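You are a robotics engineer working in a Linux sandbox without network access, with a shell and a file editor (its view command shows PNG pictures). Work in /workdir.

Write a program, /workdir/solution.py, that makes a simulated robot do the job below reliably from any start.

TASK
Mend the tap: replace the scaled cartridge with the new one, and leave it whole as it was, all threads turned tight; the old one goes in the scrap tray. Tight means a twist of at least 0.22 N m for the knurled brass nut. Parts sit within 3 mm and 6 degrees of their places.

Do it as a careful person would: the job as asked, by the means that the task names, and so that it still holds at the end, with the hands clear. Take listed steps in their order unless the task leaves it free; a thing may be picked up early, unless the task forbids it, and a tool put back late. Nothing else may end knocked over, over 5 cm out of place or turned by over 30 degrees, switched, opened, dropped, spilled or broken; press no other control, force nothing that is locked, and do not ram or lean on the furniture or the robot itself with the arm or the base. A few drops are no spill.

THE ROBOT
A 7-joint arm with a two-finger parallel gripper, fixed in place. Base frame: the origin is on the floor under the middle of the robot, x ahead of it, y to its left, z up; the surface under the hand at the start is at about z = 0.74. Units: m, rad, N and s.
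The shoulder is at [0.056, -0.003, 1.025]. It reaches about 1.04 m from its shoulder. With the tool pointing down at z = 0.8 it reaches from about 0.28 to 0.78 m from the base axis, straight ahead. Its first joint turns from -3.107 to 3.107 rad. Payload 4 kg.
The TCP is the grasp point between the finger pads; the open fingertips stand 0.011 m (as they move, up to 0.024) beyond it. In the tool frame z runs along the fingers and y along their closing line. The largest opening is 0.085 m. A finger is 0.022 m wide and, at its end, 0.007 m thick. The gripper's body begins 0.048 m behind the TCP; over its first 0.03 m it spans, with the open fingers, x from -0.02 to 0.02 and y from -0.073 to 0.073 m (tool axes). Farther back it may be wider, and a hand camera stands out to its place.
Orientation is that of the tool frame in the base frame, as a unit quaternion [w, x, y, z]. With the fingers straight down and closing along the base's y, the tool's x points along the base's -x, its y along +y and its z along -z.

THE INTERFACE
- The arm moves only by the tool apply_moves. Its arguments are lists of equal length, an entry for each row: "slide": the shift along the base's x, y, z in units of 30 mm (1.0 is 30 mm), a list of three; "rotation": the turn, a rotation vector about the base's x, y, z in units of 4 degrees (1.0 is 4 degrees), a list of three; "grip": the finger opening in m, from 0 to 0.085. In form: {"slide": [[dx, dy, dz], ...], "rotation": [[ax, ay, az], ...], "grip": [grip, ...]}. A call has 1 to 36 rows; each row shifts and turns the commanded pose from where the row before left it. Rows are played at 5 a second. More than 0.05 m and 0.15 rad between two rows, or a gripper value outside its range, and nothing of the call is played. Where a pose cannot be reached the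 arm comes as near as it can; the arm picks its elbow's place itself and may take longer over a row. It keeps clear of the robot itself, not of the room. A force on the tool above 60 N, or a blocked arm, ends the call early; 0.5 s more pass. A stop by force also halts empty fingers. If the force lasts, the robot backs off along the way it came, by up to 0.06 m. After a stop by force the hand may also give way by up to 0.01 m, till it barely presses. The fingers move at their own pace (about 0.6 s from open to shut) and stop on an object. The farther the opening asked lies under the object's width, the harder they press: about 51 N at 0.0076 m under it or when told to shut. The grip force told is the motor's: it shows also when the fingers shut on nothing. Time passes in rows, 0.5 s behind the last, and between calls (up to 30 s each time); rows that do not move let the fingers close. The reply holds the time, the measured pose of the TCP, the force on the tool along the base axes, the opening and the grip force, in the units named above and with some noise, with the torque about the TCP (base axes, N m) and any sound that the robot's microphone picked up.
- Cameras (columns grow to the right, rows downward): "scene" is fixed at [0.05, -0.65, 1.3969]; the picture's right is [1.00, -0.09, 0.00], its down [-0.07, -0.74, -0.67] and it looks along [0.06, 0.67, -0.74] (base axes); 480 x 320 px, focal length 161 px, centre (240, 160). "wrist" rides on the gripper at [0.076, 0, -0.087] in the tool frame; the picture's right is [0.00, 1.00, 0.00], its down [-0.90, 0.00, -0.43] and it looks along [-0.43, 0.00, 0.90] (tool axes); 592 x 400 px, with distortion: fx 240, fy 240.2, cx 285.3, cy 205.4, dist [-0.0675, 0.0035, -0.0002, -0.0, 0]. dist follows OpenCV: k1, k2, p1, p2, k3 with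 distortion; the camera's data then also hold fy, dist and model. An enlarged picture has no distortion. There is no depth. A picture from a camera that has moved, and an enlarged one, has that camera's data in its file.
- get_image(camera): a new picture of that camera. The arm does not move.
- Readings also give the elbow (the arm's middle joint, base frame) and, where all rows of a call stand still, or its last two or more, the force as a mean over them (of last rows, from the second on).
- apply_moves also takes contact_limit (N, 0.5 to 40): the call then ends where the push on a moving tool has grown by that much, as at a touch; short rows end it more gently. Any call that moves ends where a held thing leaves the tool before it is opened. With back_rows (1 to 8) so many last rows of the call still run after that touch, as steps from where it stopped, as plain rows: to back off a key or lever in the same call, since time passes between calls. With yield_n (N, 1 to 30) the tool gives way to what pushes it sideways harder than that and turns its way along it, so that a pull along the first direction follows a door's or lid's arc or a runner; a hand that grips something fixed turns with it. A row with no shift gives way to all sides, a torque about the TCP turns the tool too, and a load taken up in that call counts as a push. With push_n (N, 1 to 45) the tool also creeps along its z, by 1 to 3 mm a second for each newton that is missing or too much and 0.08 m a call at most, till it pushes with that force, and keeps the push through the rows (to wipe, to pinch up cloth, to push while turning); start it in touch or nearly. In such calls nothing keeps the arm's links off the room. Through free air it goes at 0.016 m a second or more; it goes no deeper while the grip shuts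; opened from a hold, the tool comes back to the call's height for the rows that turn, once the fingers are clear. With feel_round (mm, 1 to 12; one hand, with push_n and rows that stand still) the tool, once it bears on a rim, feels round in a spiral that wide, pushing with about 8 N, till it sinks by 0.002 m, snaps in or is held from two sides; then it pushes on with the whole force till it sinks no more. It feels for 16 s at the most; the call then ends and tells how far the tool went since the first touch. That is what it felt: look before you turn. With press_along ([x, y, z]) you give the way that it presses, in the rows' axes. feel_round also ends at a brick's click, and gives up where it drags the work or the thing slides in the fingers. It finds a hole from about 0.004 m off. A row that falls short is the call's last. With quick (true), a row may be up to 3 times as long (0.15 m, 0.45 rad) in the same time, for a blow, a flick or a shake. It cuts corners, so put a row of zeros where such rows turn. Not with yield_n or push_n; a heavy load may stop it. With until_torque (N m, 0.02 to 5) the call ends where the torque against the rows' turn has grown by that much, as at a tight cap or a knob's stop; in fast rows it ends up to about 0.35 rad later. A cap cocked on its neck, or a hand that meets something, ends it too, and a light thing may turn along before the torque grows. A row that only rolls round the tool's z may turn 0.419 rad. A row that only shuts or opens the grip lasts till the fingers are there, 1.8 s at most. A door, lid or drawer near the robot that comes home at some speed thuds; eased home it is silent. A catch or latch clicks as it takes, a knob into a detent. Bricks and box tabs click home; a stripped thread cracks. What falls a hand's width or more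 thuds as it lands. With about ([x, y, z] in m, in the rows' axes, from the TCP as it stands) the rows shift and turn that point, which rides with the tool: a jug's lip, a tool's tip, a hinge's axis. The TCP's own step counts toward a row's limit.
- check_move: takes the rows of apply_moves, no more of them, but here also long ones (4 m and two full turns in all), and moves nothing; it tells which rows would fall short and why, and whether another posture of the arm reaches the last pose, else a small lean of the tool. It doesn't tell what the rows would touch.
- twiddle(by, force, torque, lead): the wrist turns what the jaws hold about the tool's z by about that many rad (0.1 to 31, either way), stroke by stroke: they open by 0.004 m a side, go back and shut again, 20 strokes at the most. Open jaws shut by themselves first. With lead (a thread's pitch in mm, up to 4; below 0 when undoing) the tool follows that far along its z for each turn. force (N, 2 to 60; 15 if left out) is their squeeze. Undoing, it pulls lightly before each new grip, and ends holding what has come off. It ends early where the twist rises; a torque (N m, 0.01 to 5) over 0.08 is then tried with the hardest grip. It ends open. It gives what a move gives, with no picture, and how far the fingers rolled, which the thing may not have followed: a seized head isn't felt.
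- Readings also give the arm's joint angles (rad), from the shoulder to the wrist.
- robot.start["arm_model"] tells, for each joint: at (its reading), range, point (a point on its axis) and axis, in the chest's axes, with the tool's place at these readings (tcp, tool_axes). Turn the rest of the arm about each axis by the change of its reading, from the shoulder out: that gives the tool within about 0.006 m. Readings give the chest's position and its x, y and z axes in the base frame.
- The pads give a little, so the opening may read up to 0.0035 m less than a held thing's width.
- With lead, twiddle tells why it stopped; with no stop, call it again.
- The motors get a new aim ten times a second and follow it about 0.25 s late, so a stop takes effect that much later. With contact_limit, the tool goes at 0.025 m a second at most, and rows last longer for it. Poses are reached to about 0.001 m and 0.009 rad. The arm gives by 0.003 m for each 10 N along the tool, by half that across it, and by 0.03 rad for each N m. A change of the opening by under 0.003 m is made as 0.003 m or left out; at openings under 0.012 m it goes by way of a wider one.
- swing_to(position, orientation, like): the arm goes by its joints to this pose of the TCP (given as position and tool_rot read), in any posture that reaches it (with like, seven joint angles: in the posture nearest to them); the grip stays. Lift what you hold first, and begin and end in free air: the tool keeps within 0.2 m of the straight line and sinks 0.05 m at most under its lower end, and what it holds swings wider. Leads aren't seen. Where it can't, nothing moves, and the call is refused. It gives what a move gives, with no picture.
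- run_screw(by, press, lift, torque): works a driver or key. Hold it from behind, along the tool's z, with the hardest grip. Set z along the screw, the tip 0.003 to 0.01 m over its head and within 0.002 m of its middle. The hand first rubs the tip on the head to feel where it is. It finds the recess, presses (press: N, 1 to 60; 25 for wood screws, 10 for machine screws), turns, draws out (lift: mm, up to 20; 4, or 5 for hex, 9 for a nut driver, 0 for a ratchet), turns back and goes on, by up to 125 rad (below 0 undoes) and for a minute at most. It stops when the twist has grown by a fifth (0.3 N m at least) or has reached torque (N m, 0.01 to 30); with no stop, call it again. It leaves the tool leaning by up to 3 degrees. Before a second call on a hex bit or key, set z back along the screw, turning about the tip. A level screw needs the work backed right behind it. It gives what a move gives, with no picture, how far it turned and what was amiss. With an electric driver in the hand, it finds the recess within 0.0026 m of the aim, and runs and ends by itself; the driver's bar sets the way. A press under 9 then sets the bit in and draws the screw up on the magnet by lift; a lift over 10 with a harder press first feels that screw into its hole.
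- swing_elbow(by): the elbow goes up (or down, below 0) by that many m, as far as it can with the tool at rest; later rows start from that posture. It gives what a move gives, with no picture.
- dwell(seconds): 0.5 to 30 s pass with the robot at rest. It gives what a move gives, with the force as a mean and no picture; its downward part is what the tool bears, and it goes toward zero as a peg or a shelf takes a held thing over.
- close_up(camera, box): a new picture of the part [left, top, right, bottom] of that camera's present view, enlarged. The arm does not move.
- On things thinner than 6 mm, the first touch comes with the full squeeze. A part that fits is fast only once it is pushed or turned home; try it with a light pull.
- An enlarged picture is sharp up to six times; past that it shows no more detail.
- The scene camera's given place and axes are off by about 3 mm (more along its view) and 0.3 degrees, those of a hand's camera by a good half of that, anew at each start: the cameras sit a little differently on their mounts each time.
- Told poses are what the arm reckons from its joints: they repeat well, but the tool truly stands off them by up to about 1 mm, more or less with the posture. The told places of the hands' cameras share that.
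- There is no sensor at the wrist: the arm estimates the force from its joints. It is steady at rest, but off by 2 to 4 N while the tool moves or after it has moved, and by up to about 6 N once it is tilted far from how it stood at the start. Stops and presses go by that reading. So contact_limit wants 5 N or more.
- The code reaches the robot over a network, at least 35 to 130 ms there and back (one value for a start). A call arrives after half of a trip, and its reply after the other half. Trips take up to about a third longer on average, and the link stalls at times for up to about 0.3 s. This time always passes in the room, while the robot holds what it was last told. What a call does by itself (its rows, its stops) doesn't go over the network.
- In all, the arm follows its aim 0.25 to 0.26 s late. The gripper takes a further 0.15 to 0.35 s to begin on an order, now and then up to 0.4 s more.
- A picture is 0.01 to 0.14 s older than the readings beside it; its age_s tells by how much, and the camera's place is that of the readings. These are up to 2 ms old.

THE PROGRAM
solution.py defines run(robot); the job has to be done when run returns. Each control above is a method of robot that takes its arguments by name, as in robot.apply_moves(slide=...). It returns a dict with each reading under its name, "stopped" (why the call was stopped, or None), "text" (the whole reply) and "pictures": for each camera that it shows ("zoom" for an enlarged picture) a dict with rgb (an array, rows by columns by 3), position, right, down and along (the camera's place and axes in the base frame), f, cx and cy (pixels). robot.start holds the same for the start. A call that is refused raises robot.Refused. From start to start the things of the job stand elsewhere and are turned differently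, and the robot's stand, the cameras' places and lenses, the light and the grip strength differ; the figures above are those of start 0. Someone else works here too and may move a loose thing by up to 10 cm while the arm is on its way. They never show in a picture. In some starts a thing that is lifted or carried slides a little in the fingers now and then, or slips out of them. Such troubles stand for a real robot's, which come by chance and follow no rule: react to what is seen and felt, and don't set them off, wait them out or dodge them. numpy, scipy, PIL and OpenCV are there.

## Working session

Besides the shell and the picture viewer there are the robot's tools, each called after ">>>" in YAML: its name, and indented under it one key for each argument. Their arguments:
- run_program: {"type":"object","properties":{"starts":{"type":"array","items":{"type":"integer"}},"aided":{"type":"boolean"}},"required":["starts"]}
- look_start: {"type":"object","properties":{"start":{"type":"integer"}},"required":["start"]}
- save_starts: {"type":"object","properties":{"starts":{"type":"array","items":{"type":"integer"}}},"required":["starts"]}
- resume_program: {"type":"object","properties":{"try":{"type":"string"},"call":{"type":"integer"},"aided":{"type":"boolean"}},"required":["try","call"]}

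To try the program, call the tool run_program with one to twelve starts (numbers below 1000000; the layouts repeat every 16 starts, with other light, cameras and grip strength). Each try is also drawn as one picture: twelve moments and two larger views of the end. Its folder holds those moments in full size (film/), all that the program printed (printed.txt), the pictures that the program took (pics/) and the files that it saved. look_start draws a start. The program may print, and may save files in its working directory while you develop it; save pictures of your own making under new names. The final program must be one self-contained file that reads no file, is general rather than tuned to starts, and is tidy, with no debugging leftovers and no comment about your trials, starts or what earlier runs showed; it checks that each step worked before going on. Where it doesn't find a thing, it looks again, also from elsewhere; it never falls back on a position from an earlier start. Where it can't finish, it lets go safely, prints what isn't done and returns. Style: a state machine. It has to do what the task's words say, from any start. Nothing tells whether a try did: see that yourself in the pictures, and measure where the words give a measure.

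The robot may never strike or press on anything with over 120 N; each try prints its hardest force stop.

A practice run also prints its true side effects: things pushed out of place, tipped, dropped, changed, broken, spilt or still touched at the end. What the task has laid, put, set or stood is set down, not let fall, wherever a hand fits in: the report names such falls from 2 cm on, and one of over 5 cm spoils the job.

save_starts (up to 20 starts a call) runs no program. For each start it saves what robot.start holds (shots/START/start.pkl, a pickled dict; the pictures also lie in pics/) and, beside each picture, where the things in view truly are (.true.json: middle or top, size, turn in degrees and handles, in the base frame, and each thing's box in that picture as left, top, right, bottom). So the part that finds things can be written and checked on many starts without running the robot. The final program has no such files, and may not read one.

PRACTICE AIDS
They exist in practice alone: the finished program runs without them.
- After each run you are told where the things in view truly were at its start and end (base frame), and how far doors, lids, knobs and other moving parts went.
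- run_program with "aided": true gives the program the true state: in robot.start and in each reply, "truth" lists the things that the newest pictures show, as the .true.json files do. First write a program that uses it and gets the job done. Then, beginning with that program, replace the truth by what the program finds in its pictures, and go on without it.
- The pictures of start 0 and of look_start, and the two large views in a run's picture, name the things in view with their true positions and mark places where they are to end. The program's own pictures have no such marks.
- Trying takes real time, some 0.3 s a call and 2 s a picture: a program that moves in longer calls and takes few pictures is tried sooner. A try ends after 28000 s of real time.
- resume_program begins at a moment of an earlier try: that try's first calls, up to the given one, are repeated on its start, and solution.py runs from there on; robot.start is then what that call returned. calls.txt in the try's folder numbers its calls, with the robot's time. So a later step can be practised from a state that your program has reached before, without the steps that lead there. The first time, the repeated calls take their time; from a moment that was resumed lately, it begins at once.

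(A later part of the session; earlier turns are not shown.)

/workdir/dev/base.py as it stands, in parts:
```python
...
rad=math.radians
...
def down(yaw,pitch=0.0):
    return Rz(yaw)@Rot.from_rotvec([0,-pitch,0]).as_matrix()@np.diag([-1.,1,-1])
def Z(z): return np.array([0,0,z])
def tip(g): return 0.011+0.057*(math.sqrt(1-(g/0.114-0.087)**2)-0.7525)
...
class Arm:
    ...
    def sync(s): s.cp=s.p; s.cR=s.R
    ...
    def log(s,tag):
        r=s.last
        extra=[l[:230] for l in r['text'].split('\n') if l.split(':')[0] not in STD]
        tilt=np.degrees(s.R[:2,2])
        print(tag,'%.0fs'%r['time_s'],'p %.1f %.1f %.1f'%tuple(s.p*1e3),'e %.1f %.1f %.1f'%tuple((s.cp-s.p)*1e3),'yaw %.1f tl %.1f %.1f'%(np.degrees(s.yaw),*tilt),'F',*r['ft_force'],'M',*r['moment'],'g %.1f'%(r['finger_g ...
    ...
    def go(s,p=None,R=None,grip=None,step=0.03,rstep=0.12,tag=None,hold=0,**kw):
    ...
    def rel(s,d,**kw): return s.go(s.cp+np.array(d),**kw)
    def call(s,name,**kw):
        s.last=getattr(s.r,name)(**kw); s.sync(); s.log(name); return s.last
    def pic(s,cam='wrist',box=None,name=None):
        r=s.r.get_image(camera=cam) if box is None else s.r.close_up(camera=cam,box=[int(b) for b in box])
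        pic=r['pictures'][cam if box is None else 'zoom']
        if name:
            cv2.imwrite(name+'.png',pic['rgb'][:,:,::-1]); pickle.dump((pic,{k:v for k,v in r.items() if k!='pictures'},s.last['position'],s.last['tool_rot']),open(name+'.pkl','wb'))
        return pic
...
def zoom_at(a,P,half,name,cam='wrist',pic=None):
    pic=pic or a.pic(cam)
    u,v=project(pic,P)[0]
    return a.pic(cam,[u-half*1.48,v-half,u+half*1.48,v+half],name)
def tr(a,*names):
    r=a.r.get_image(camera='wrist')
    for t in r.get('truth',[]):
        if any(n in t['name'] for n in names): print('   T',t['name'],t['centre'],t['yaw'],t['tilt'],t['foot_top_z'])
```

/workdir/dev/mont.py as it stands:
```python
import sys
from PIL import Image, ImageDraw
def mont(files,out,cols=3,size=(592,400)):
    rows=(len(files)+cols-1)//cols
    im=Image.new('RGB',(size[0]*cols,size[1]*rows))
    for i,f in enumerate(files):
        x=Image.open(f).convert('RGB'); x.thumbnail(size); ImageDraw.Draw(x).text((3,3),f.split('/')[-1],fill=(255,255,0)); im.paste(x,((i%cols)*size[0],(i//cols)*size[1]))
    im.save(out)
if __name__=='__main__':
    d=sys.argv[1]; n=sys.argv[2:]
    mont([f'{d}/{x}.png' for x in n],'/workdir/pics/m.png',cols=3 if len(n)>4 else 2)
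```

>>> run_program:
  starts: [0]
  aided: true

```text
start 0: the program ran to its end; ended at 216 s after 67 calls; force stops 0; side effects: wt nut is still touched; picture: runs/006_start0/film.png
truly, at the start (base frame, m): new cartridge middle [0.323, -0.442, 0.779], turned 59.0 degrees; chrome dome middle [0.453, -0.452, 0.848], turned -135.0 degrees; tap lever middle [0.429, -0.429, 0.886], turned -135.0 degrees; scrap tray top [0.264, -0.582, 0.744], turned -135.0 degrees
truly, at the end (base frame, m): new cartridge middle [0.323, -0.442, 0.779], turned 59.0 degrees; knurled brass nut middle [0.452, -0.452, 0.851], turned 43.0 degrees; chrome dome middle [0.595, -0.169, 0.759], turned -135.0 degrees; tap lever middle [0.499, -0.217, 0.757], turned -135.0 degrees; scaled cartridge middle [0.454, -0.454, 0.847], turned -135.0 degrees; scrap tray top [0.264, -0.582, 0.744], turned -135.0 degrees; scrap tray middle [0.264, -0.582, 0.755], turned -135.0 degrees; leaflet middle [0.694, -0.707, 0.873], turned -129.0 degrees
9 50.2 heard: pop
pull 40s p 452.6 -452.7 867.0 e -0.1 0.1 -0.3 yaw 135.0 tl -0.2 0.1 F 0.6 -1.9 0.5 M 0.02 0.16 -0.06 g 53.9 49.9
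pull 42s p 452.4 -452.7 870.9 e 0.1 0.1 -1.2 yaw 135.0 tl -0.1 0.0 F 0.2 0.0 0.9 M -0.13 0.15 -0.17 g 53.9 50.2
pull 44s p 452.2 -452.6 874.1 e 0.3 0.0 -1.4 yaw 135.0 tl -0.1 0.0 F 0.3 -0.6 1.4 M -0.04 0.12 -0.19 g 53.9 50.4
stop 54s p 594.5 -169.4 764.0 e -0.6 -0.4 0.0 yaw 135.0 tl -0.2 0.1 F -0.6 -0.6 0.0 M -0.08 -0.07 0.02 g 53.9 50.1 stopped in row 9: the force on the tool changed by as much as was asked; the commanded pose now lies on the row's line, as far along as the tool got
   T chrome dome [0.595, -0.169, 0.759] -135.0 0 [0.74, 0.779]
grip 64s p 452.5 -452.8 883.6 e 0.0 0.2 -0.2 yaw 134.9 tl 0.0 -0.0 F 0.1 -0.3 1.4 M 0.01 0.1 0.0 g 27.9 50.4
pull 66s p 452.4 -452.5 886.4 e 0.1 -0.1 -0.0 yaw 134.9 tl 0.0 -0.0 F 0.0 0.0 0.7 M -0.03 0.08 -0.13 g 27.9 50.7
pull 67s p 452.2 -452.3 890.5 e 0.3 -0.3 -1.1 yaw 134.9 tl 0.0 -0.0 F 1.4 1.0 0.9 M -0.2 0.28 -0.15 g 27.9 50.8
pull 69s p 452.1 -452.3 893.6 e 0.4 -0.3 -1.2 yaw 134.9 tl 0.0 -0.0 F 2.2 1.4 1.2 M -0.34 0.29 -0.14 g 27.9 51.3
stop 79s p 522.7 -99.3 765.5 e 0.5 0.3 0.0 yaw 134.9 tl 0.0 -0.0 F -0.3 -0.5 -1.8 M -0.08 0.11 -0.08 g 27.9 50.4 stopped in row 10: the force on the tool changed by as much as was asked; the commanded pose now lies on the row's line, as far along as the tool got
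   T red limit ring [0.523, -0.099, 0.745] -135.0 0 [0.74, 0.749]
nut 89s p 452.8 -452.7 855.6 e -0.3 0.1 0.1 yaw 134.9 tl 0.0 -0.0 F 1.0 -0.5 1.2 M -0.13 0.23 0.03 g 84.7 0.1
twiddle 118s p 453.0 -453.1 856.4 e 0.0 0.0 0.0 yaw -45.2 tl 0.0 0.0 F -0.1 -2.0 -0.6 M 0.01 -0.04 -0.01 g 73.3 0.0 fingers rolled: -6.283 strokes: 3
   T knurled brass nut [0.453, -0.452, 0.843] -135.0 0 [0.834, 0.852]
twiddle 157s p 452.6 -452.7 857.0 e 0.0 0.0 0.0 yaw -45.6 tl 0.2 -0.1 F 1.6 -2.6 -0.7 M 0.31 0.28 -0.16 g 73.3 0.1 fingers rolled: -6.283 strokes: 3
   T knurled brass nut [0.453, -0.452, 0.844] -136.0 0 [0.835, 0.854]
twiddle 196s p 452.5 -452.4 859.5 e 0.0 0.0 0.0 yaw -46.3 tl -0.3 -0.0 F 0.3 -0.5 -1.6 M -0.07 0.07 -0.13 g 73.3 0.0 fingers rolled: -6.283 strokes: 3
   T knurled brass nut [0.453, -0.452, 0.846] -137.0 0 [0.837, 0.855]
twiddle 215s p 452.2 -452.7 864.1 e 0.0 0.0 0.0 yaw -46.4 tl -0.1 -0.3 F 1.3 -2.1 -1.9 M 0.19 0.27 -0.2 g 48.8 50.0 fingers rolled: -3.142 strokes: 2 stopped: it has come off its thread and is still held
   T knurled brass nut [0.452, -0.453, 0.851] 43.0 0 [0.841, 0.86]
```

```bash
cd /workdir; head -14 runs/006_start0/printed.txt | cut -c1-150; tail -4 runs/006_start0/calls.txt; python3 dev/mont.py runs/006_start0 lever dome ring_h ring nut0 nut1
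```

```text
grip 9s p 452.1 -452.1 892.3 e 0.4 -0.5 0.7 yaw 135.0 tl -0.1 0.0 F 1.6 -0.9 -0.4 M -0.05 0.29 -0.07 g 46.4 50.5
pull 13s p 452.7 -453.1 922.3 e -0.2 0.5 0.7 yaw 135.0 tl -0.1 0.0 F 1.4 -1.3 -1.2 M 0.02 0.11 -0.08 g 46.4 50.4 heard: pop
stop 21s p 522.4 -240.0 762.5 e 0.8 -0.5 0.0 yaw 134.9 tl -0.2 0.1 F 0.1 0.1 2.1 M -0.03 0.05 0.03 g 46.4 50.7 stopped in row 8: the force on the tool
   T tap lever [0.499, -0.217, 0.757] -135.0 0 [0.74, 0.773]
grip 31s p 452.6 -452.3 852.4 e -0.1 -0.3 -0.7 yaw 135.0 tl -0.2 0.1 F -0.2 -0.7 0.6 M 0.08 0.01 0.04 g 53.9 50.1
pull 33s p 452.6 -452.3 852.4 e -0.1 -0.3 2.3 yaw 135.0 tl -0.2 0.1 F 0.7 -1.6 -7.0 M 0.02 -0.05 0.03 g 53.9 50.3
pull 35s p 452.6 -452.3 852.5 e -0.1 -0.3 5.2 yaw 135.0 tl -0.2 0.1 F 1.2 -2.2 -16.3 M -0.02 -0.08 0.05 g 53.9 49.7
pull 37s p 452.6 -452.3 852.4 e -0.1 -0.3 8.3 yaw 135.0 tl -0.2 0.1 F 2.3 -3.0 -20.8 M -0.04 -0.11 0.06 g 53.9 50.3
pull 38s p 452.6 -452.9 865.1 e -0.1 0.3 -1.4 yaw 135.0 tl -0.1 0.0 F -1.5 -2.7 1.2 M 0.2 -0.15 0.01 g 53.9 50.2 heard: pop
pull 40s p 452.6 -452.7 867.0 e -0.1 0.1 -0.3 yaw 135.0 tl -0.2 0.1 F 0.6 -1.9 0.5 M 0.02 0.16 -0.06 g 53.9 49.9
pull 42s p 452.4 -452.7 870.9 e 0.1 0.1 -1.2 yaw 135.0 tl -0.1 0.0 F 0.2 0.0 0.9 M -0.13 0.15 -0.17 g 53.9 50.2
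pull 44s p 452.2 -452.6 874.1 e 0.3 0.0 -1.4 yaw 135.0 tl -0.1 0.0 F 0.3 -0.6 1.4 M -0.04 0.12 -0.19 g 53.9 50.4
stop 54s p 594.5 -169.4 764.0 e -0.6 -0.4 0.0 yaw 135.0 tl -0.2 0.1 F -0.6 -0.6 0.0 M -0.08 -0.07 0.02 g 53.9 50.1 stopped in row 9: the force on the 
   T chrome dome [0.595, -0.169, 0.759] -135.0 0 [0.74, 0.779]
64 195.8 s get_image
65 215.4 s twiddle
66 215.5 s get_image
67 215.5 s get_image
```

View /workdir/pics/m.png

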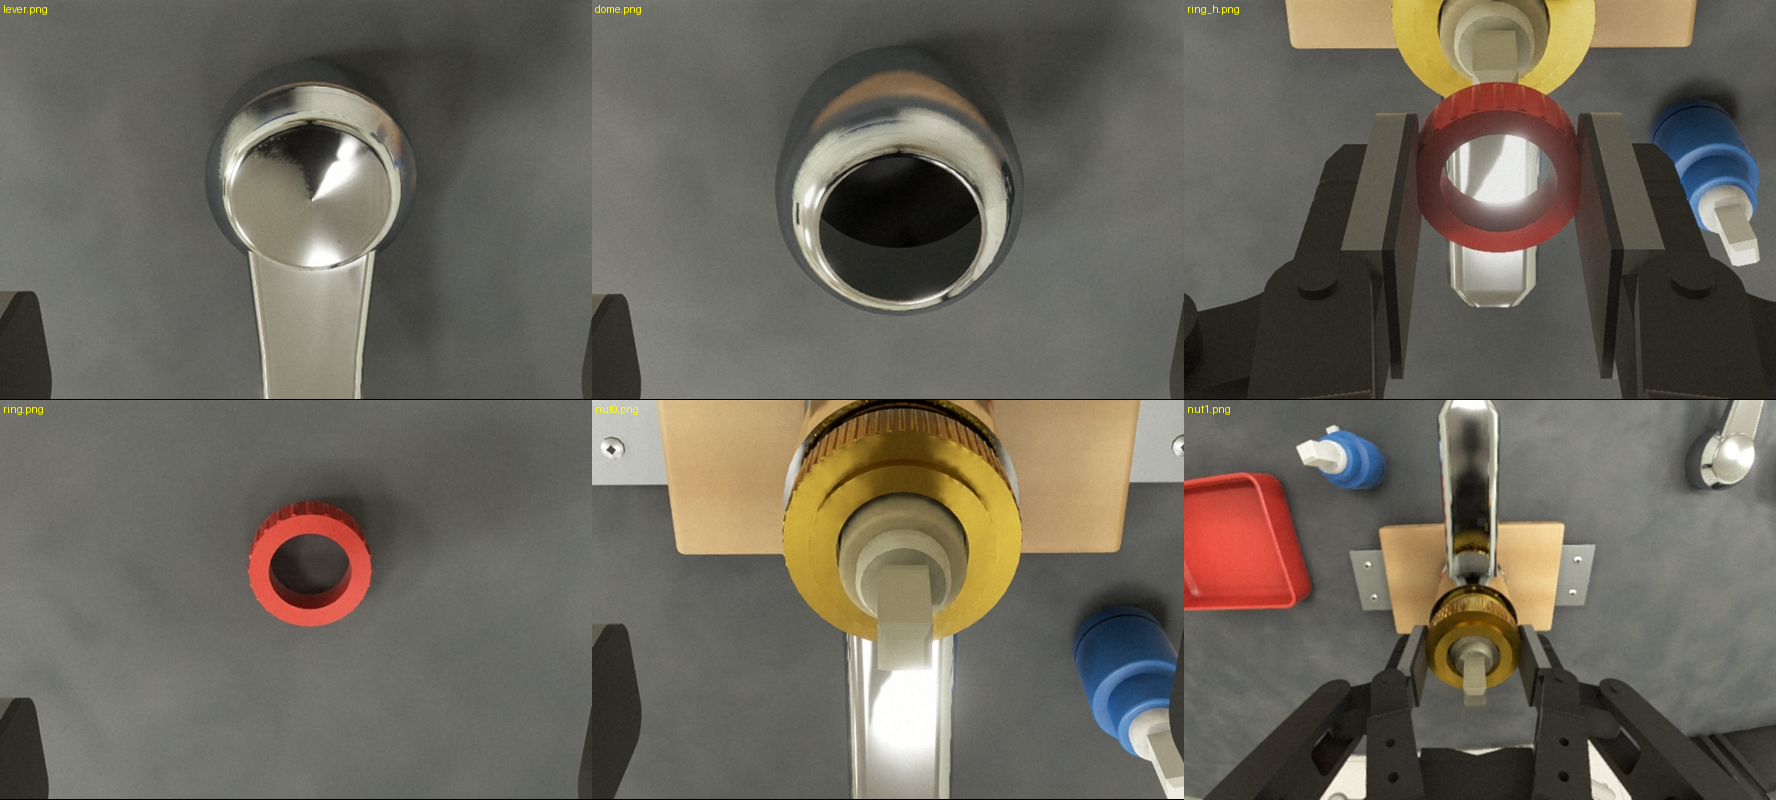

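```bash
cd /workdir; cat > dev/e1.py <<'E'
def run(robot):
    a=Arm(robot); a.log('start'); print(a.last['joint angles'])
    T=np.array([0.4525,-0.4526,0.0])
    yaw=rad(135)
    f=np.array([1,-1,0])/2**.5; l=np.array([-f[1],f[0],0])
    def park(P,z,name):
        a.go(P+Z(0.96)); a.go(P+Z(z+0.01))
        a.go(P+Z(z-0.01),contact_limit=6,step=0.002)
        a.go(grip=0.085); a.rel(Z(0.06)); zoom_at(a,P+Z(0.755),60,name); tr(a,name)
        a.go(P+Z(0.96)); a.go(T+Z(0.96),down(yaw))
    a.go(T+Z(0.94),step=0.005,tag='up')
    a.go(T+Z(0.94),down(rad(-135)),tag='turn'); print(a.last['joint angles'])
    a.go(T+Z(0.94),down(yaw),tag='turn'); print(a.last['joint angles'])
    park(T-f*0.2+l*0.2,0.742+tip(0.049),'nut')
    a.go(T+Z(0.90)); zoom_at(a,T+Z(0.86),70,'old0')
    a.go(T+Z(0.866+tip(0.01)),grip=0.04)
    a.go(grip=0.0,hold=2,tag='grip')
    for i in range(5):
        a.rel([0,0,0.003],step=0.001,hold=2,tag='pull')
    a.go(T+Z(0.97),step=0.005)
    zoom_at(a,a.p-Z(0.04),90,'old_h'); tr(a,'scaled')
    P=np.array([0.264,-0.582,0])
    a.go(P+Z(0.97)); a.go(P+Z(0.84)); a.go(P+Z(0.80),contact_limit=6,step=0.002)
    a.go(grip=0.04); a.rel(Z(0.06)); tr(a,'scaled')
    a.go(P+Z(0.96)); a.go(T+Z(0.96),down(yaw))
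    a.go(T+Z(0.88),grip=0.085); zoom_at(a,T+Z(0.84),60,'empty')
    C=np.array([0.323,-0.442,0])
    a.go(T+Z(0.93))
    a.go(C+Z(0.93)); a.go(C+Z(0.84),down(rad(59+90)))
    zoom_at(a,C+Z(0.78),70,'new0')
    a.go(C+Z(0.84),down(rad(59)))
    zoom_at(a,C+Z(0.78),70,'new1')
E
cat dev/base.py dev/e1.py > solution.py
```

```text
(no output)
```

>>> resume_program:
  try: "006_start0"
  call: 67
  aided: true

```text
start 0: the program ran to its end; ended at 278 s after 46 calls; force stops 0; side effects: none; picture: runs/007_start0/film.png
truly, at the start (base frame, m): new cartridge middle [0.323, -0.442, 0.779], turned 59.0 degrees; chrome dome middle [0.453, -0.452, 0.848], turned -135.0 degrees; tap lever middle [0.429, -0.429, 0.886], turned -135.0 degrees; scrap tray top [0.264, -0.582, 0.744], turned -135.0 degrees
truly, at the end (base frame, m): new cartridge middle [0.323, -0.442, 0.779], turned 59.0 degrees; knurled brass nut middle [0.452, -0.169, 0.754], turned -136.0 degrees; tap lever middle [0.496, -0.213, 0.751], turned -135.0 degrees; scaled cartridge middle [0.265, -0.583, 0.783], turned -135.0 degrees; scrap tray top [0.264, -0.582, 0.744], turned -135.0 degrees; scrap tray middle [0.264, -0.582, 0.755], turned -135.0 degrees; leaflet middle [0.694, -0.707, 0.873], turned -129.0 degrees
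start 216s p 452.1 -452.6 864.0 e 0.0 0.0 0.0 yaw -46.4 tl -0.1 -0.3 F 1.4 -2.1 -1.9 M 0.19 0.28 -0.21 g 48.8 50.7 taken
[-1.121, 0.918, -0.585, 1.15, 0.494, 1.206, 2.882]
up 219s p 452.6 -453.2 940.1 e -0.1 0.6 -0.1 yaw -46.4 tl -0.1 -0.3 F 1.4 -0.9 0.5 M 0.02 0.24 -0.07 g 48.8 50.5
turn 222s p 452.4 -453.0 939.7 e 0.1 0.4 0.3 yaw -134.9 tl -0.0 0.1 F 1.4 -1.9 0.1 M 0.11 0.18 -0.2 g 48.8 50.3
[-0.972, 0.794, -0.258, 1.031, 0.188, 1.339, 1.532]
turn 226s p 452.8 -452.9 940.0 e -0.3 0.3 0.0 yaw 135.2 tl 0.1 -0.0 F -0.8 -2.3 -1.2 M 0.16 -0.01 -0.03 g 48.8 50.2
[-0.812, 0.771, 0.103, 1.045, -0.075, 1.326, 0.124]
stop 232s p 451.9 -169.4 767.7 e 0.6 -0.4 0.0 yaw 135.3 tl 0.2 -0.2 F -0.7 0.0 -0.5 M -0.11 0.01 0.04 g 48.8 50.1 stopped in row 7: the force on the tool changed by as much as was asked; the commanded pose now lies on the row's line, as far along as the tool got
   T knurled brass nut [0.452, -0.169, 0.754] -136.0 13 [0.74, 0.769]
grip 243s p 452.6 -452.9 891.2 e -0.1 0.3 -0.1 yaw 135.3 tl -0.1 0.0 F 0.1 -2.7 0.1 M 0.38 0.07 -0.09 g 8.8 50.3
pull 245s p 452.6 -452.9 891.2 e -0.1 0.3 2.9 yaw 135.2 tl -0.1 -0.1 F 0.4 -3.3 -8.1 M 0.36 -0.04 -0.15 g 8.8 50.9
pull 247s p 452.7 -452.8 891.3 e -0.2 0.2 5.8 yaw 135.2 tl -0.2 0.1 F 0.8 -3.3 -13.9 M 0.32 -0.01 -0.13 g 8.8 50.9
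pull 249s p 452.4 -452.5 893.7 e 0.1 -0.1 6.4 yaw 135.2 tl -0.3 0.1 F 1.9 -2.9 -15.1 M 0.35 0.19 -0.15 g 8.8 50.5
pull 250s p 452.0 -452.7 902.1 e 0.5 0.1 1.0 yaw 135.3 tl -0.3 0.2 F -0.9 0.9 -14.2 M 0.06 -0.08 -0.16 g 8.8 51.5
pull 253s p 452.2 -452.5 906.5 e 0.3 -0.1 -0.4 yaw 135.3 tl -0.3 0.1 F -0.8 -0.6 -16.0 M -0.07 -0.08 -0.17 g 8.8 50.7
   T scaled cartridge [0.453, -0.454, 0.927] -135.0 0 [0.888, 0.966]
stop 264s p 264.3 -582.3 827.4 e -0.3 0.3 0.0 yaw 135.3 tl -0.2 0.1 F 0.1 -1.3 1.5 M 0.15 0.1 -0.11 g 8.8 50.8 stopped in row 10: the force on the tool changed by as much as was asked; the commanded pose now lies on the row's line, as far along as the tool got
   T scaled cartridge [0.265, -0.583, 0.783] -135.0 0 [0.744, 0.822]
```

```bash
cd /workdir; python3 dev/mont.py runs/007_start0 nut old0 old_h empty new0 new1
```

```text
(no output)
```

View /workdir/pics/m.png

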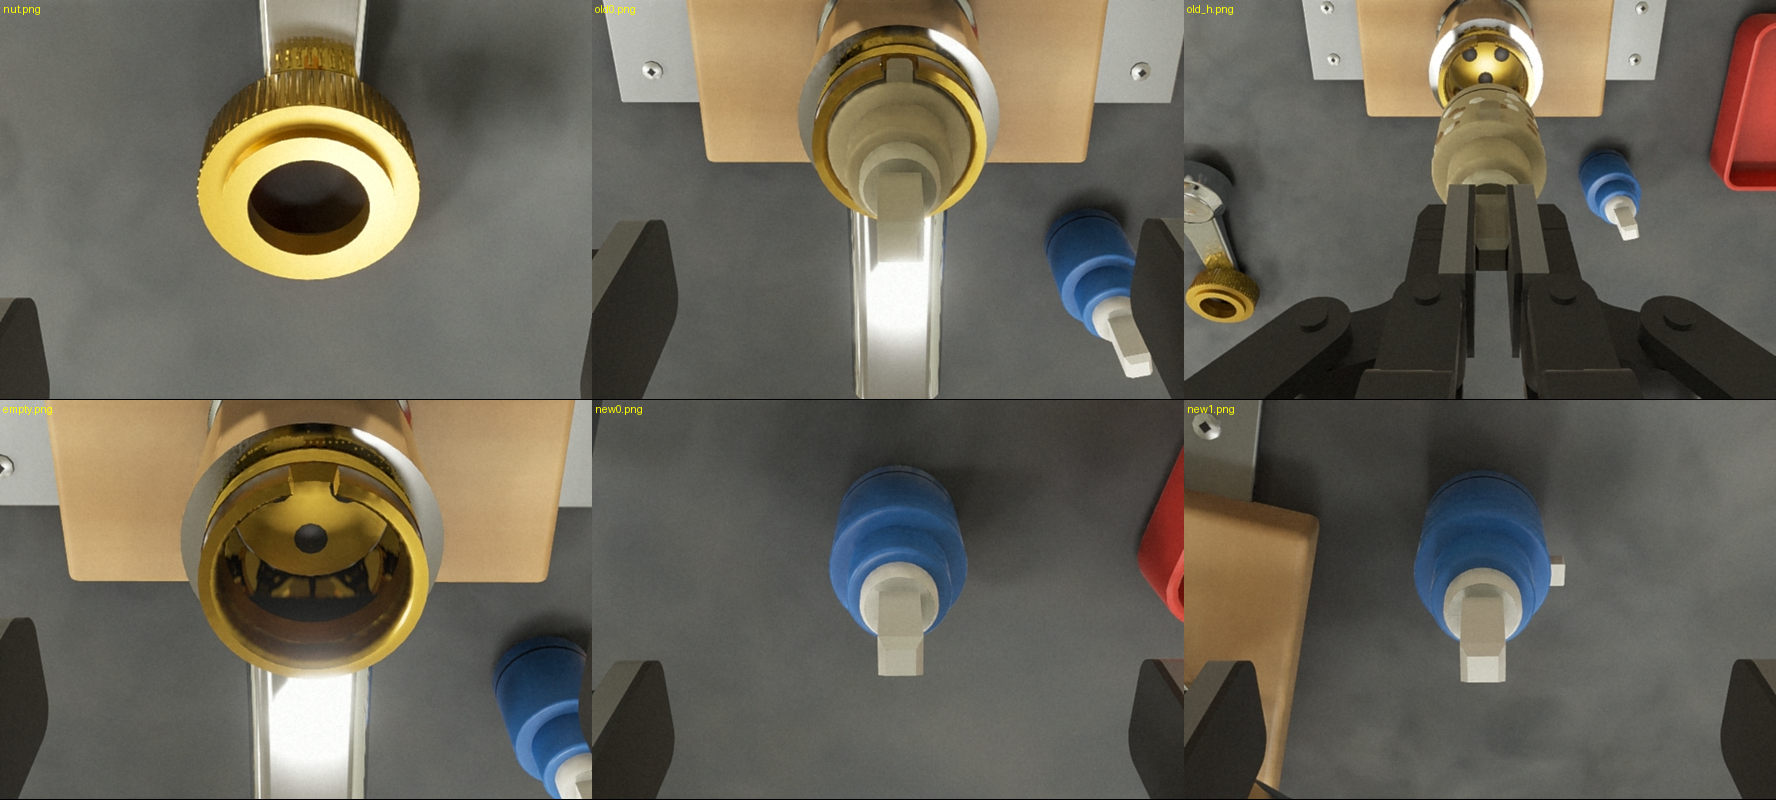

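```bash
cd /workdir; cat > dev/e1.py <<'E'
def run(robot):
    a=Arm(robot)
    T=np.array([0.4525,-0.4526,0.0])
    yaw=rad(135)
    f=np.array([1,-1,0])/2**.5; l=np.array([-f[1],f[0],0])
    def park(P,z,name):
        a.go(P+Z(0.96)); a.go(P+Z(z+0.01))
        a.go(P+Z(z-0.01),contact_limit=6,step=0.002)
        a.go(grip=0.085); a.rel(Z(0.06)); zoom_at(a,P+Z(0.755),60,name); tr(a,name)
        a.go(P+Z(0.96)); a.go(T+Z(0.96),down(yaw))
    a.go(T+Z(0.94),step=0.005)
    a.go(T+Z(0.94),down(rad(-135)))
    a.go(T+Z(0.94),down(yaw))
    N=T-f*0.25+l*0.12
    park(N,0.742+tip(0.049),'nut')
    a.go(T+Z(0.866+tip(0.01)),grip=0.04)
    a.go(grip=0.0,hold=2)
    a.go(T+Z(0.97),step=0.004,tag='pull')
    P=np.array([0.264,-0.582,0])
    a.go(P+Z(0.97)); a.go(P+Z(0.84)); a.go(P+Z(0.80),contact_limit=6,step=0.002)
    a.go(grip=0.04); a.rel(Z(0.1))
    C=np.array([0.3243,-0.4428,0])
    a.go(C+Z(0.93),down(rad(50))); a.go(C+Z(0.87),down(rad(-31)))
    zoom_at(a,C+Z(0.78),70,'new0')
    a.go(C+Z(0.798+tip(0.01))); a.go(grip=0.0,hold=2,tag='grip')
    a.go(C+Z(0.97)); zoom_at(a,a.p-Z(0.04),90,'new_h'); tr(a,'new')
    a.go(T+Z(0.97),down(rad(50))); a.go(T+Z(0.95),down(yaw)); a.go(T+Z(0.932),tag='over'); tr(a,'new')
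    zoom_at(a,a.p-Z(0.08),60,'new_h2')
    for i in range(10):
        a.rel(Z(-0.005),step=0.001,tag='ins')
        if a.last['ft_force'][2]>30: break
    tr(a,'new')
    a.go(grip=0.04); a.sync(); a.go(T+Z(0.91),down(yaw),tag='up'); zoom_at(a,T+Z(0.85),60,'new_in'); tr(a,'new')
    a.go(T+Z(0.96),grip=0.085); a.go(N+Z(0.96)); a.go(N+Z(0.742+tip(0.049))); a.go(grip=0,hold=2,tag='grip')
    a.go(N+Z(0.96)); a.go(T+Z(0.96)); a.go(T+Z(0.915),tag='over'); tr(a,'nut'); zoom_at(a,T+Z(0.88),90,'nut_h')
    a.go(T+Z(0.85),contact_limit=6,step=0.002); tr(a,'nut')
    for i in range(6):
        r=a.call('twiddle',by=6.28,force=30,lead=1.5,torque=0.35)
        tr(a,'nut')
        if 'stopped' in r['text']: break
    a.pic(name='nut1')
E
cat dev/base.py dev/e1.py > solution.py
```

```text
(no output)
```

>>> resume_program:
  try: "006_start0"
  call: 67
  aided: true

```text
start 0: the program ran to its end; ended at 415 s after 72 calls; force stops 0; side effects: none; picture: runs/008_start0/film.png
truly, at the start (base frame, m): new cartridge middle [0.323, -0.442, 0.779], turned 59.0 degrees; chrome dome middle [0.453, -0.452, 0.848], turned -135.0 degrees; tap lever middle [0.429, -0.429, 0.886], turned -135.0 degrees; scrap tray top [0.264, -0.582, 0.744], turned -135.0 degrees
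truly, at the end (base frame, m): new cartridge middle [0.454, -0.454, 0.847], turned -136.0 degrees; red limit ring middle [0.523, -0.099, 0.745], turned -135.0 degrees; knurled brass nut middle [0.453, -0.452, 0.842], turned -132.0 degrees; chrome dome middle [0.595, -0.169, 0.759], turned -135.0 degrees; tap lever middle [0.499, -0.217, 0.757], turned -135.0 degrees; scaled cartridge middle [0.266, -0.584, 0.783], turned -135.0 degrees; scrap tray top [0.264, -0.582, 0.744], turned -135.0 degrees; scrap tray middle [0.264, -0.582, 0.755], turned -135.0 degrees; leaflet middle [0.694, -0.707, 0.873], turned -129.0 degrees
8.8 50.4
ins 279s p 452.5 -452.6 918.4 e 0.0 0.0 -1.4 yaw 135.2 tl -0.1 -0.2 F 1.2 -0.5 -1.1 M -0.04 0.1 -0.12 g 8.8 51.0
ins 281s p 452.5 -452.7 915.2 e 0.0 0.1 -3.2 yaw 135.3 tl 0.1 -0.1 F 1.8 -2.2 2.7 M 0.25 0.12 -0.13 g 8.8 50.9
ins 283s p 452.4 -452.8 913.1 e 0.1 0.2 -6.1 yaw 135.3 tl 0.1 -0.3 F 0.9 -0.8 6.8 M 0.18 0.14 -0.13 g 8.8 51.1
ins 285s p 452.5 -453.3 909.3 e 0.0 0.7 -7.3 yaw 135.3 tl 0.1 -0.3 F -0.7 -1.6 9.2 M 0.24 -0.12 -0.04 g 8.8 50.6
ins 286s p 452.8 -453.3 907.3 e -0.3 0.7 -10.3 yaw 135.3 tl 0.1 -0.3 F -1.7 0.3 12.3 M 0.1 -0.14 -0.04 g 8.8 51.1
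ins 288s p 453.0 -453.1 902.1 e -0.5 0.5 -10.1 yaw 135.3 tl 0.2 -0.3 F -0.5 2.2 13.2 M -0.08 0.1 -0.04 g 8.8 50.9
ins 290s p 452.9 -453.3 897.1 e -0.4 0.7 -10.1 yaw 135.3 tl 0.1 -0.3 F -0.3 1.5 12.8 M 0.06 0.18 -0.01 g 8.8 50.7
ins 292s p 453.0 -453.3 892.4 e -0.5 0.7 -10.4 yaw 135.3 tl 0.1 -0.3 F 0.5 1.8 12.4 M 0.07 0.22 -0.09 g 8.8 50.4
   T new cartridge [0.454, -0.454, 0.849] -135.0 0 [0.81, 0.888]
up 294s p 451.2 -452.2 902.7 e 1.3 -0.4 7.3 yaw 134.8 tl -0.2 0.1 F -0.6 -1.7 0.1 M 0.01 0.01 -0.11 g 39.6 0.1
   T new cartridge [0.454, -0.454, 0.849] -135.0 0 [0.81, 0.888]
grip 303s p 359.8 -191.8 761.1 e 0.8 0.8 2.6 yaw 134.6 tl 0.2 -0.2 F -2.1 -1.3 15.4 M 0.34 -0.07 0.11 g 48.8 50.5
over 308s p 451.5 -452.8 907.6 e 1.0 0.2 7.4 yaw 134.6 tl -0.1 0.0 F -0.9 0.1 1.2 M -0.17 -0.03 -0.17 g 48.8 50.6
   T knurled brass nut [0.452, -0.453, 0.896] -135.0 0 [0.887, 0.905]
stop 315s p 452.0 -452.1 858.3 e 0.5 -0.5 0.0 yaw 134.6 tl -0.1 0.0 F -0.1 -1.6 -1.1 M 0.12 0.15 0.21 g 48.8 51.0 stopped in row 29: the force on the tool changed by as much as was asked; the commanded pose now lies on the row's line, as far along as the tool got
   T knurled brass nut [0.453, -0.452, 0.846] -135.0 0 [0.837, 0.855]
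twiddle 339s p 452.4 -452.3 856.2 e 0.0 0.0 0.0 yaw -45.5 tl 0.1 0.3 F 1.0 -1.2 -0.2 M 0.03 0.14 -0.06 g 73.3 0.0 fingers rolled: 6.283 strokes: 3
   T knurled brass nut [0.453, -0.452, 0.845] -135.0 0 [0.835, 0.854]
twiddle 372s p 452.0 -452.1 854.2 e 0.0 0.0 0.0 yaw -45.3 tl 0.3 -0.1 F -2.4 -1.4 0.6 M 0.21 -0.27 -0.16 g 73.3 0.1 fingers rolled: 6.283 strokes: 3
   T knurled brass nut [0.453, -0.452, 0.843] -135.0 0 [0.834, 0.852]
twiddle 414s p 452.1 -452.6 852.9 e 0.0 0.0 0.0 yaw 14.7 tl 0.4 -0.2 F -2.0 0.2 -1.0 M -0.12 -0.23 0.06 g 72.8 0.0 fingers rolled: 5.637 strokes: 4 stopped: the twist at the wrist rose to the torque asked for
   T knurled brass nut [0.453, -0.452, 0.842] -132.0 0 [0.832, 0.851]
```

```bash
cd /workdir; head -14 runs/008_start0/printed.txt | cut -c1-130; tail -3 runs/008_start0/calls.txt; python3 dev/mont.py runs/008_start0 nut new_h new_h2 new_in nut_h nut1
cat > dev/e1.py <<'E'
def run(robot):
    a=Arm(robot); a.grip=0.073
    T=np.array([0.4525,-0.4526,0.0])
    yaw=rad(135)
    f=np.array([1,-1,0])/2**.5; l=np.array([-f[1],f[0],0])
    a.go(T+Z(0.8555),down(rad(75)))
    a.go(T+Z(0.8555),down(yaw),tag='at',hold=3)
    a.go(grip=0.0,hold=3,tag='grip')
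    for i in range(1,13):
        a.go(R=down(yaw-rad(i*1.0)),hold=3,tag='turn %d'%i)
        if i%3==0: tr(a,'nut')
        if abs(a.last['moment'][2])>0.7: break
    a.go(grip=0.075,tag='open',hold=3); tr(a,'nut')
E
cat dev/base.py dev/e1.py > solution.py
```

```text
stop 233s p 360.6 -191.1 762.7 e -0.0 0.1 0.0 yaw 135.3 tl 0.1 -0.0 F 0.1 -1.3 -1.6 M 0.1 0.13 -0.04 g 48.8 50.8 stopped in row 9:
   T knurled brass nut [0.361, -0.191, 0.749] -135.0 0 [0.74, 0.758]
pull 247s p 452.3 -453.3 969.4 e 0.2 0.7 0.6 yaw 135.2 tl 0.0 0.1 F 0.1 0.1 -1.2 M -0.24 0.04 -0.16 g 8.8 50.9
stop 254s p 264.4 -583.1 827.4 e -0.4 1.1 0.0 yaw 135.2 tl -0.1 0.1 F -0.3 -1.8 -0.8 M 0.04 -0.13 -0.03 g 8.8 50.9 stopped in row 
grip 265s p 323.4 -443.4 822.7 e 0.9 0.6 0.4 yaw -30.9 tl -0.1 0.0 F 0.4 -0.9 -0.8 M 0.1 -0.08 0.06 g 8.8 50.5
   T new cartridge [0.323, -0.442, 0.927] 59.0 1 [0.888, 0.966]
over 274s p 452.4 -453.3 932.9 e 0.1 0.7 -0.9 yaw 135.3 tl -0.1 -0.2 F 0.8 -0.8 -1.3 M 0.08 0.11 -0.16 g 8.8 50.4
   T new cartridge [0.453, -0.454, 0.889] -135.0 0 [0.85, 0.929]
ins 276s p 452.1 -453.4 927.7 e 0.4 0.8 -0.7 yaw 135.2 tl -0.2 -0.2 F -0.4 0.5 -0.9 M -0.11 0.02 -0.13 g 8.8 50.9
ins 278s p 452.2 -453.3 922.9 e 0.3 0.7 -0.9 yaw 135.2 tl -0.1 -0.2 F -1.4 -1.0 0.7 M 0.01 -0.13 -0.11 g 8.8 50.4
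ins 279s p 452.5 -452.6 918.4 e 0.0 0.0 -1.4 yaw 135.2 tl -0.1 -0.2 F 1.2 -0.5 -1.1 M -0.04 0.1 -0.12 g 8.8 51.0
ins 281s p 452.5 -452.7 915.2 e 0.0 0.1 -3.2 yaw 135.3 tl 0.1 -0.1 F 1.8 -2.2 2.7 M 0.25 0.12 -0.13 g 8.8 50.9
ins 283s p 452.4 -452.8 913.1 e 0.1 0.2 -6.1 yaw 135.3 tl 0.1 -0.3 F 0.9 -0.8 6.8 M 0.18 0.14 -0.13 g 8.8 51.1
ins 285s p 452.5 -453.3 909.3 e 0.0 0.7 -7.3 yaw 135.3 tl 0.1 -0.3 F -0.7 -1.6 9.2 M 0.24 -0.12 -0.04 g 8.8 50.6
137 414.5 s twiddle
138 414.6 s get_image
139 414.7 s get_image
```

View /workdir/pics/m.png

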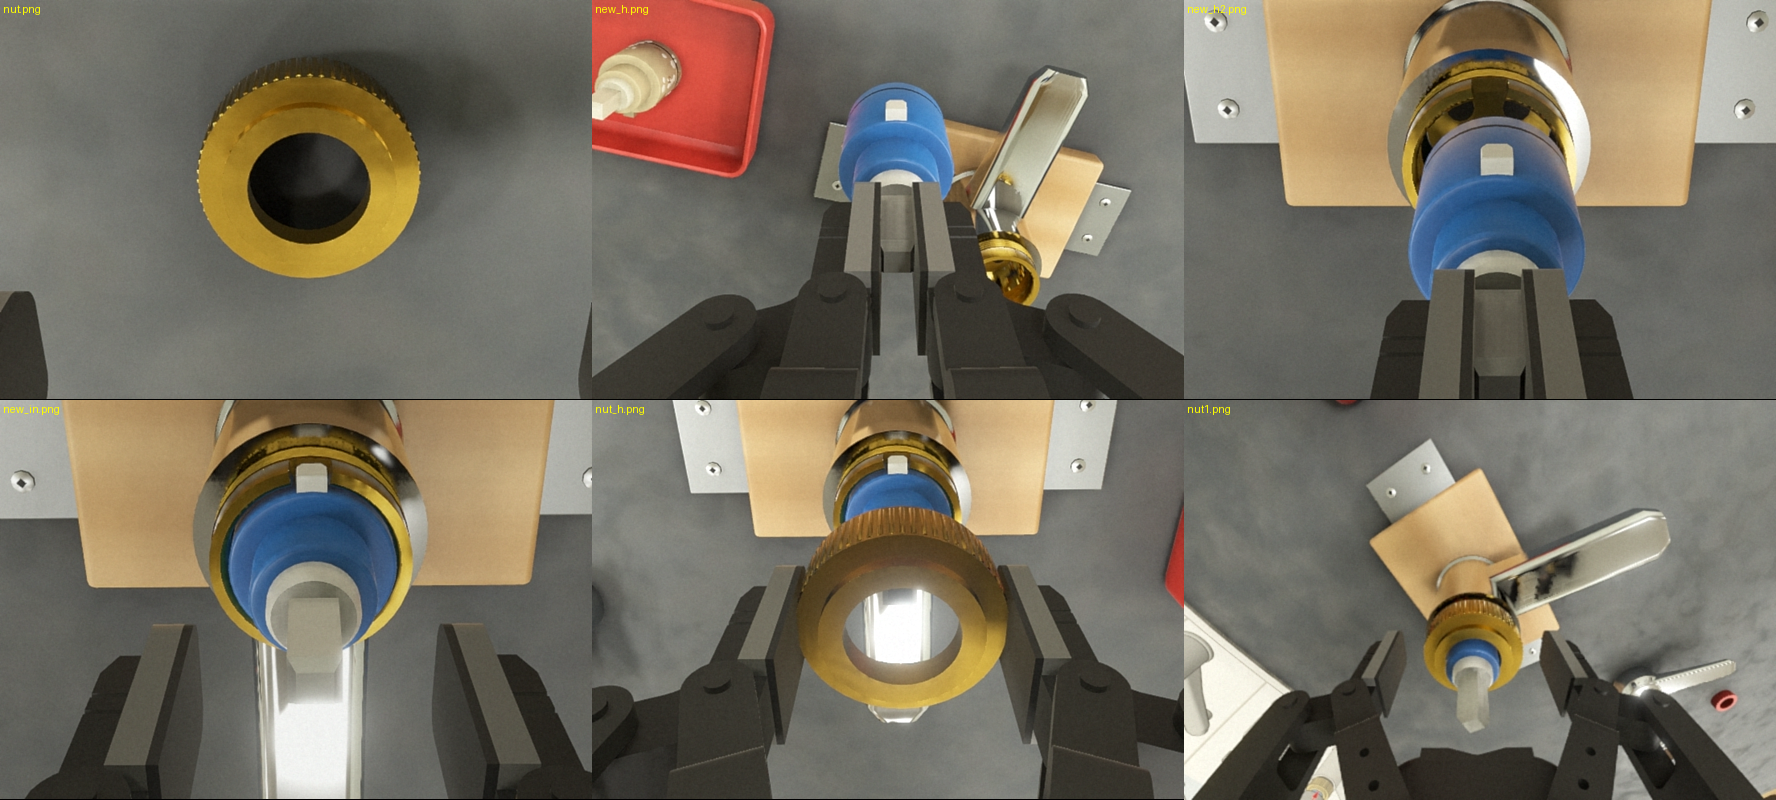

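>>> resume_program:
  try: "008_start0"
  call: 139
  aided: true

```text
start 0: the program ran to its end; ended at 440 s after 21 calls; force stops 0; side effects: none; picture: runs/009_start0/film.png
truly, at the start (base frame, m): new cartridge middle [0.323, -0.442, 0.779], turned 59.0 degrees; chrome dome middle [0.453, -0.452, 0.848], turned -135.0 degrees; tap lever middle [0.429, -0.429, 0.886], turned -135.0 degrees; scrap tray top [0.264, -0.582, 0.744], turned -135.0 degrees
truly, at the end (base frame, m): new cartridge middle [0.454, -0.454, 0.847], turned -136.0 degrees; knurled brass nut middle [0.453, -0.452, 0.842], turned -135.0 degrees; chrome dome middle [0.595, -0.169, 0.759], turned -135.0 degrees; tap lever middle [0.499, -0.217, 0.757], turned -135.0 degrees; scaled cartridge middle [0.266, -0.584, 0.783], turned -135.0 degrees; scrap tray top [0.264, -0.582, 0.744], turned -135.0 degrees; scrap tray middle [0.264, -0.582, 0.755], turned -135.0 degrees; leaflet middle [0.694, -0.707, 0.873], turned -129.0 degrees
at 420s p 452.5 -452.2 855.6 e 0.0 -0.4 -0.1 yaw 135.1 tl -0.1 0.0 F 0.1 -1.1 -0.2 M -0.07 0.22 -0.12 g 72.8 0.1
grip 422s p 452.5 -452.3 855.7 e 0.0 -0.3 -0.2 yaw 135.1 tl -0.1 -0.1 F 0.4 -0.9 0.4 M -0.17 0.46 -0.28 g 48.8 50.1
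turn 1 423s p 452.5 -452.3 855.7 e 0.0 -0.3 -0.2 yaw 134.5 tl -0.2 -0.1 F -0.1 -0.5 0.0 M -0.3 0.28 0.2 g 48.8 49.5
turn 2 424s p 452.5 -452.3 855.7 e 0.0 -0.3 -0.2 yaw 133.7 tl -0.3 -0.0 F -0.4 -0.5 -0.1 M -0.12 0.09 0.34 g 48.8 50.5
turn 3 426s p 452.5 -452.2 855.6 e 0.0 -0.4 -0.1 yaw 132.8 tl -0.3 -0.0 F 0.0 -1.1 0.2 M 0.04 0.04 0.27 g 48.8 50.2
   T knurled brass nut [0.453, -0.452, 0.842] -134.0 0 [0.832, 0.851]
turn 4 427s p 452.5 -452.3 855.6 e 0.0 -0.3 -0.1 yaw 131.8 tl -0.2 0.1 F -0.4 -2.0 0.6 M 0.02 0.17 0.37 g 48.8 50.1
turn 5 429s p 452.5 -452.3 855.6 e 0.0 -0.3 -0.1 yaw 131.0 tl -0.2 0.1 F 0.3 -2.5 1.2 M 0.14 0.18 0.33 g 48.8 49.7
turn 6 430s p 452.6 -452.3 855.6 e -0.1 -0.3 -0.1 yaw 129.8 tl -0.2 0.1 F -0.3 -1.0 -0.6 M -0.06 0.14 0.28 g 48.8 49.3
   T knurled brass nut [0.453, -0.452, 0.842] -135.0 0 [0.832, 0.851]
turn 7 431s p 452.6 -452.3 855.6 e -0.1 -0.3 -0.1 yaw 128.4 tl -0.2 0.1 F 0.4 -1.4 -0.6 M -0.03 0.27 0.07 g 48.4 49.5
turn 8 433s p 452.6 -452.3 855.6 e -0.1 -0.3 -0.1 yaw 127.3 tl -0.2 0.1 F -1.0 -1.3 -1.3 M -0.01 0.09 0.11 g 48.4 48.6
turn 9 434s p 452.6 -452.3 855.6 e -0.1 -0.3 -0.1 yaw 126.5 tl -0.2 0.1 F -0.8 -1.0 -1.8 M -0.08 0.11 -0.11 g 48.4 48.0
   T knurled brass nut [0.453, -0.452, 0.842] -135.0 0 [0.832, 0.851]
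turn 10 436s p 452.6 -452.3 855.6 e -0.1 -0.3 -0.1 yaw 125.7 tl -0.2 0.1 F -1.6 -0.9 -1.2 M 0.17 -0.18 0.19 g 48.4 47.8
turn 11 437s p 452.6 -452.4 855.6 e -0.1 -0.2 -0.1 yaw 124.6 tl -0.3 0.2 F -1.7 -2.3 0.1 M 0.24 -0.12 0.32 g 48.0 47.3
turn 12 438s p 452.6 -452.3 855.6 e -0.1 -0.3 -0.1 yaw 123.8 tl -0.3 0.2 F -1.2 -2.0 -0.1 M 0.14 0.03 0.37 g 48.0 47.4
   T knurled brass nut [0.453, -0.452, 0.842] -135.0 0 [0.832, 0.851]
open 440s p 452.6 -452.3 855.6 e -0.1 -0.3 -0.1 yaw 123.3 tl -0.2 0.3 F -1.2 -1.4 -0.2 M 0.07 -0.05 -0.21 g 75.7 0.1
   T knurled brass nut [0.453, -0.452, 0.842] -135.0 0 [0.832, 0.851]
```

```bash
cd /workdir; tail -2 runs/009_start0/calls.txt
cat > dev/e1.py <<'E'
def run(robot):
    a=Arm(robot); a.grip=0.073
    T=np.array([0.4525,-0.4526,0.0])
    yaw=rad(123.5)
    f=np.array([1,-1,0])/2**.5; l=np.array([-f[1],f[0],0])
    a.go(grip=0.0,hold=3,tag='grip')
    for i in range(1,13):
        a.go(R=down(yaw-rad(i*2.0)),hold=2,tag='turn %d'%(2*i))
        if i%3==0: tr(a,'nut')
    a.go(grip=0.075,tag='open',hold=3); tr(a,'nut')
    yaw=rad(135)
    a.go(T+Z(0.96),down(yaw))
    def fetch(P,z,g):
        a.go(P+Z(0.96),grip=g); a.go(P+Z(z+0.02)); a.go(P+Z(z),step=0.01); a.go(grip=0,hold=2,tag='grip'); a.go(P+Z(0.96)); a.go(T+Z(0.96))
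    fetch(np.array([0.5227,-0.0993,0]),0.7415+tip(0.028),0.05)
    a.go(T+Z(0.92)); a.go(T+Z(0.87),contact_limit=6,step=0.002); tr(a,'ring')
    a.go(grip=0.05); a.go(T+Z(0.96)); tr(a,'ring')
    fetch(np.array([0.5945,-0.1694,0]),0.744+tip(0.054),0.085)
    a.go(T+Z(0.92)); a.go(T+Z(0.84),contact_limit=6,step=0.002); tr(a,'dome')
    for i in range(12):
        r=a.rel(Z(-0.003),step=0.001,tag='press')
        if 'click' in r['text']: break
    tr(a,'dome')
    a.go(T+Z(0.853),tag='relax')
    a.go(grip=0.085); a.go(T+Z(0.96)); tr(a,'dome')
    fetch(np.array([0.5224,-0.2400,0]),0.741+tip(0.047),0.085)
    a.go(T+Z(0.92)); a.go(T+Z(0.88),contact_limit=6,step=0.002); tr(a,'lever')
    for i in range(12):
        r=a.rel(Z(-0.003),step=0.001,tag='press')
        if 'click' in r['text']: break
    tr(a,'lever')
    a.go(T+Z(0.893),tag='relax')
    a.go(grip=0.085); a.go(T+Z(0.96)); tr(a,'lever')
E
cat dev/base.py dev/e1.py > solution.py
```

```text
159 440.1 s apply_moves
160 440.1 s get_image
```

>>> resume_program:
  try: "009_start0"
  call: 160
  aided: true

```text
start 0: the program ran to its end; ended at 556 s after 84 calls; force stops 0; side effects: none; picture: runs/010_start0/film.png
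truly, at the start (base frame, m): new cartridge middle [0.323, -0.442, 0.779], turned 59.0 degrees; chrome dome middle [0.453, -0.452, 0.848], turned -135.0 degrees; tap lever middle [0.429, -0.429, 0.886], turned -135.0 degrees; scrap tray top [0.264, -0.582, 0.744], turned -135.0 degrees
truly, at the end (base frame, m): chrome dome middle [0.453, -0.452, 0.849], turned -133.0 degrees; tap lever middle [0.43, -0.428, 0.886], turned -136.0 degrees; scaled cartridge middle [0.266, -0.584, 0.783], turned -135.0 degrees; scrap tray top [0.264, -0.582, 0.744], turned -135.0 degrees; scrap tray middle [0.264, -0.582, 0.755], turned -135.0 degrees; leaflet middle [0.694, -0.707, 0.873], turned -129.0 degrees
7 F -8.1 9.3 43.7 M 0.38 0.24 -0.18 g 53.9 50.0
press 516s p 454.0 -454.5 847.3 e -1.5 1.9 -29.7 yaw 134.8 tl 1.0 -0.7 F -9.2 10.7 48.1 M 0.42 0.29 -0.26 g 53.9 50.5
   T chrome dome [0.453, -0.453, 0.849] -135.0 0 [0.829, 0.868]
relax 517s p 453.1 -453.4 849.9 e -0.6 0.8 3.1 yaw 135.0 tl 0.3 -0.2 F 3.0 -1.7 0.1 M -0.08 0.19 -0.15 g 53.9 49.1
   T chrome dome [0.453, -0.452, 0.849] -133.0 0 [0.829, 0.868]
grip 527s p 522.1 -240.7 761.8 e 0.3 0.7 1.2 yaw 134.8 tl 0.3 -0.2 F -1.2 -1.1 4.1 M -0.23 -0.17 -0.1 g 46.4 50.7
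stop 536s p 452.5 -452.7 892.9 e 0.0 0.1 0.0 yaw 135.0 tl 0.2 -0.1 F -2.2 1.7 0.7 M -0.26 -0.3 0.09 g 46.4 50.6 stopped in row 15: the force on the tool changed by as much as was asked; the commanded pose now lies on the row's line, as far along as the tool got
   T tap lever [0.43, -0.429, 0.887] -136.0 0 [0.871, 0.904]
press 537s p 452.5 -452.7 892.8 e 0.0 0.1 -2.9 yaw 135.0 tl 0.3 -0.1 F -3.0 2.7 5.2 M -0.24 -0.27 0.09 g 46.4 50.5
press 539s p 452.6 -452.8 892.8 e -0.1 0.2 -5.9 yaw 135.0 tl 0.3 -0.1 F -4.1 3.9 9.5 M -0.21 -0.26 0.09 g 46.4 50.6
press 540s p 452.6 -452.8 892.7 e -0.1 0.2 -8.8 yaw 135.0 tl 0.3 -0.2 F -5.1 5.1 13.7 M -0.2 -0.24 0.09 g 46.4 50.7
press 541s p 452.6 -452.8 892.7 e -0.1 0.2 -11.8 yaw 134.9 tl 0.5 -0.3 F -6.4 6.5 18.1 M -0.17 -0.23 0.09 g 46.4 51.3
press 543s p 452.7 -452.9 892.6 e -0.2 0.3 -14.7 yaw 134.9 tl 0.6 -0.4 F -7.7 8.1 22.4 M -0.19 -0.24 0.1 g 46.4 50.9
press 544s p 452.7 -452.9 892.6 e -0.2 0.3 -17.7 yaw 135.0 tl 0.7 -0.5 F -8.7 9.3 26.6 M -0.19 -0.24 0.07 g 46.4 50.6
press 545s p 452.7 -452.9 892.4 e -0.2 0.3 -20.5 yaw 135.0 tl 1.0 -0.7 F -10.0 10.7 32.0 M -0.17 -0.26 0.08 g 46.4 50.5
press 547s p 452.2 -452.4 891.2 e 0.3 -0.2 -22.3 yaw 135.0 tl 1.0 -0.5 F -10.2 12.1 35.4 M -0.02 -0.12 0.09 g 46.4 51.5 heard: snap
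press 548s p 452.8 -453.0 889.4 e -0.3 0.4 -23.5 yaw 135.0 tl 1.0 -0.8 F -9.9 10.1 36.7 M 0.02 -0.24 0.2 g 46.4 51.1
press 550s p 453.7 -453.5 886.4 e -1.2 0.9 -23.5 yaw 135.0 tl 1.1 -0.8 F -10.1 9.3 37.2 M 0.17 -0.22 0.23 g 46.4 51.3
press 551s p 454.4 -454.4 883.1 e -1.9 1.8 -23.2 yaw 135.0 tl 1.1 -0.8 F -6.4 7.3 35.3 M 0.08 0.05 0.22 g 46.4 50.7
press 552s p 454.4 -454.5 882.4 e -1.9 1.9 -25.5 yaw 135.0 tl 1.2 -1.0 F -7.7 8.9 39.7 M 0.09 0.09 0.22 g 46.4 50.5
   T tap lever [0.43, -0.428, 0.886] -136.0 0 [0.87, 0.903]
relax 553s p 454.3 -454.4 882.5 e -1.8 1.8 10.5 yaw 135.0 tl 0.2 0.2 F 6.2 -5.7 -12.9 M -0.23 0.0 0.25 g 46.4 51.1
   T tap lever [0.43, -0.428, 0.886] -136.0 0 [0.87, 0.903]
```

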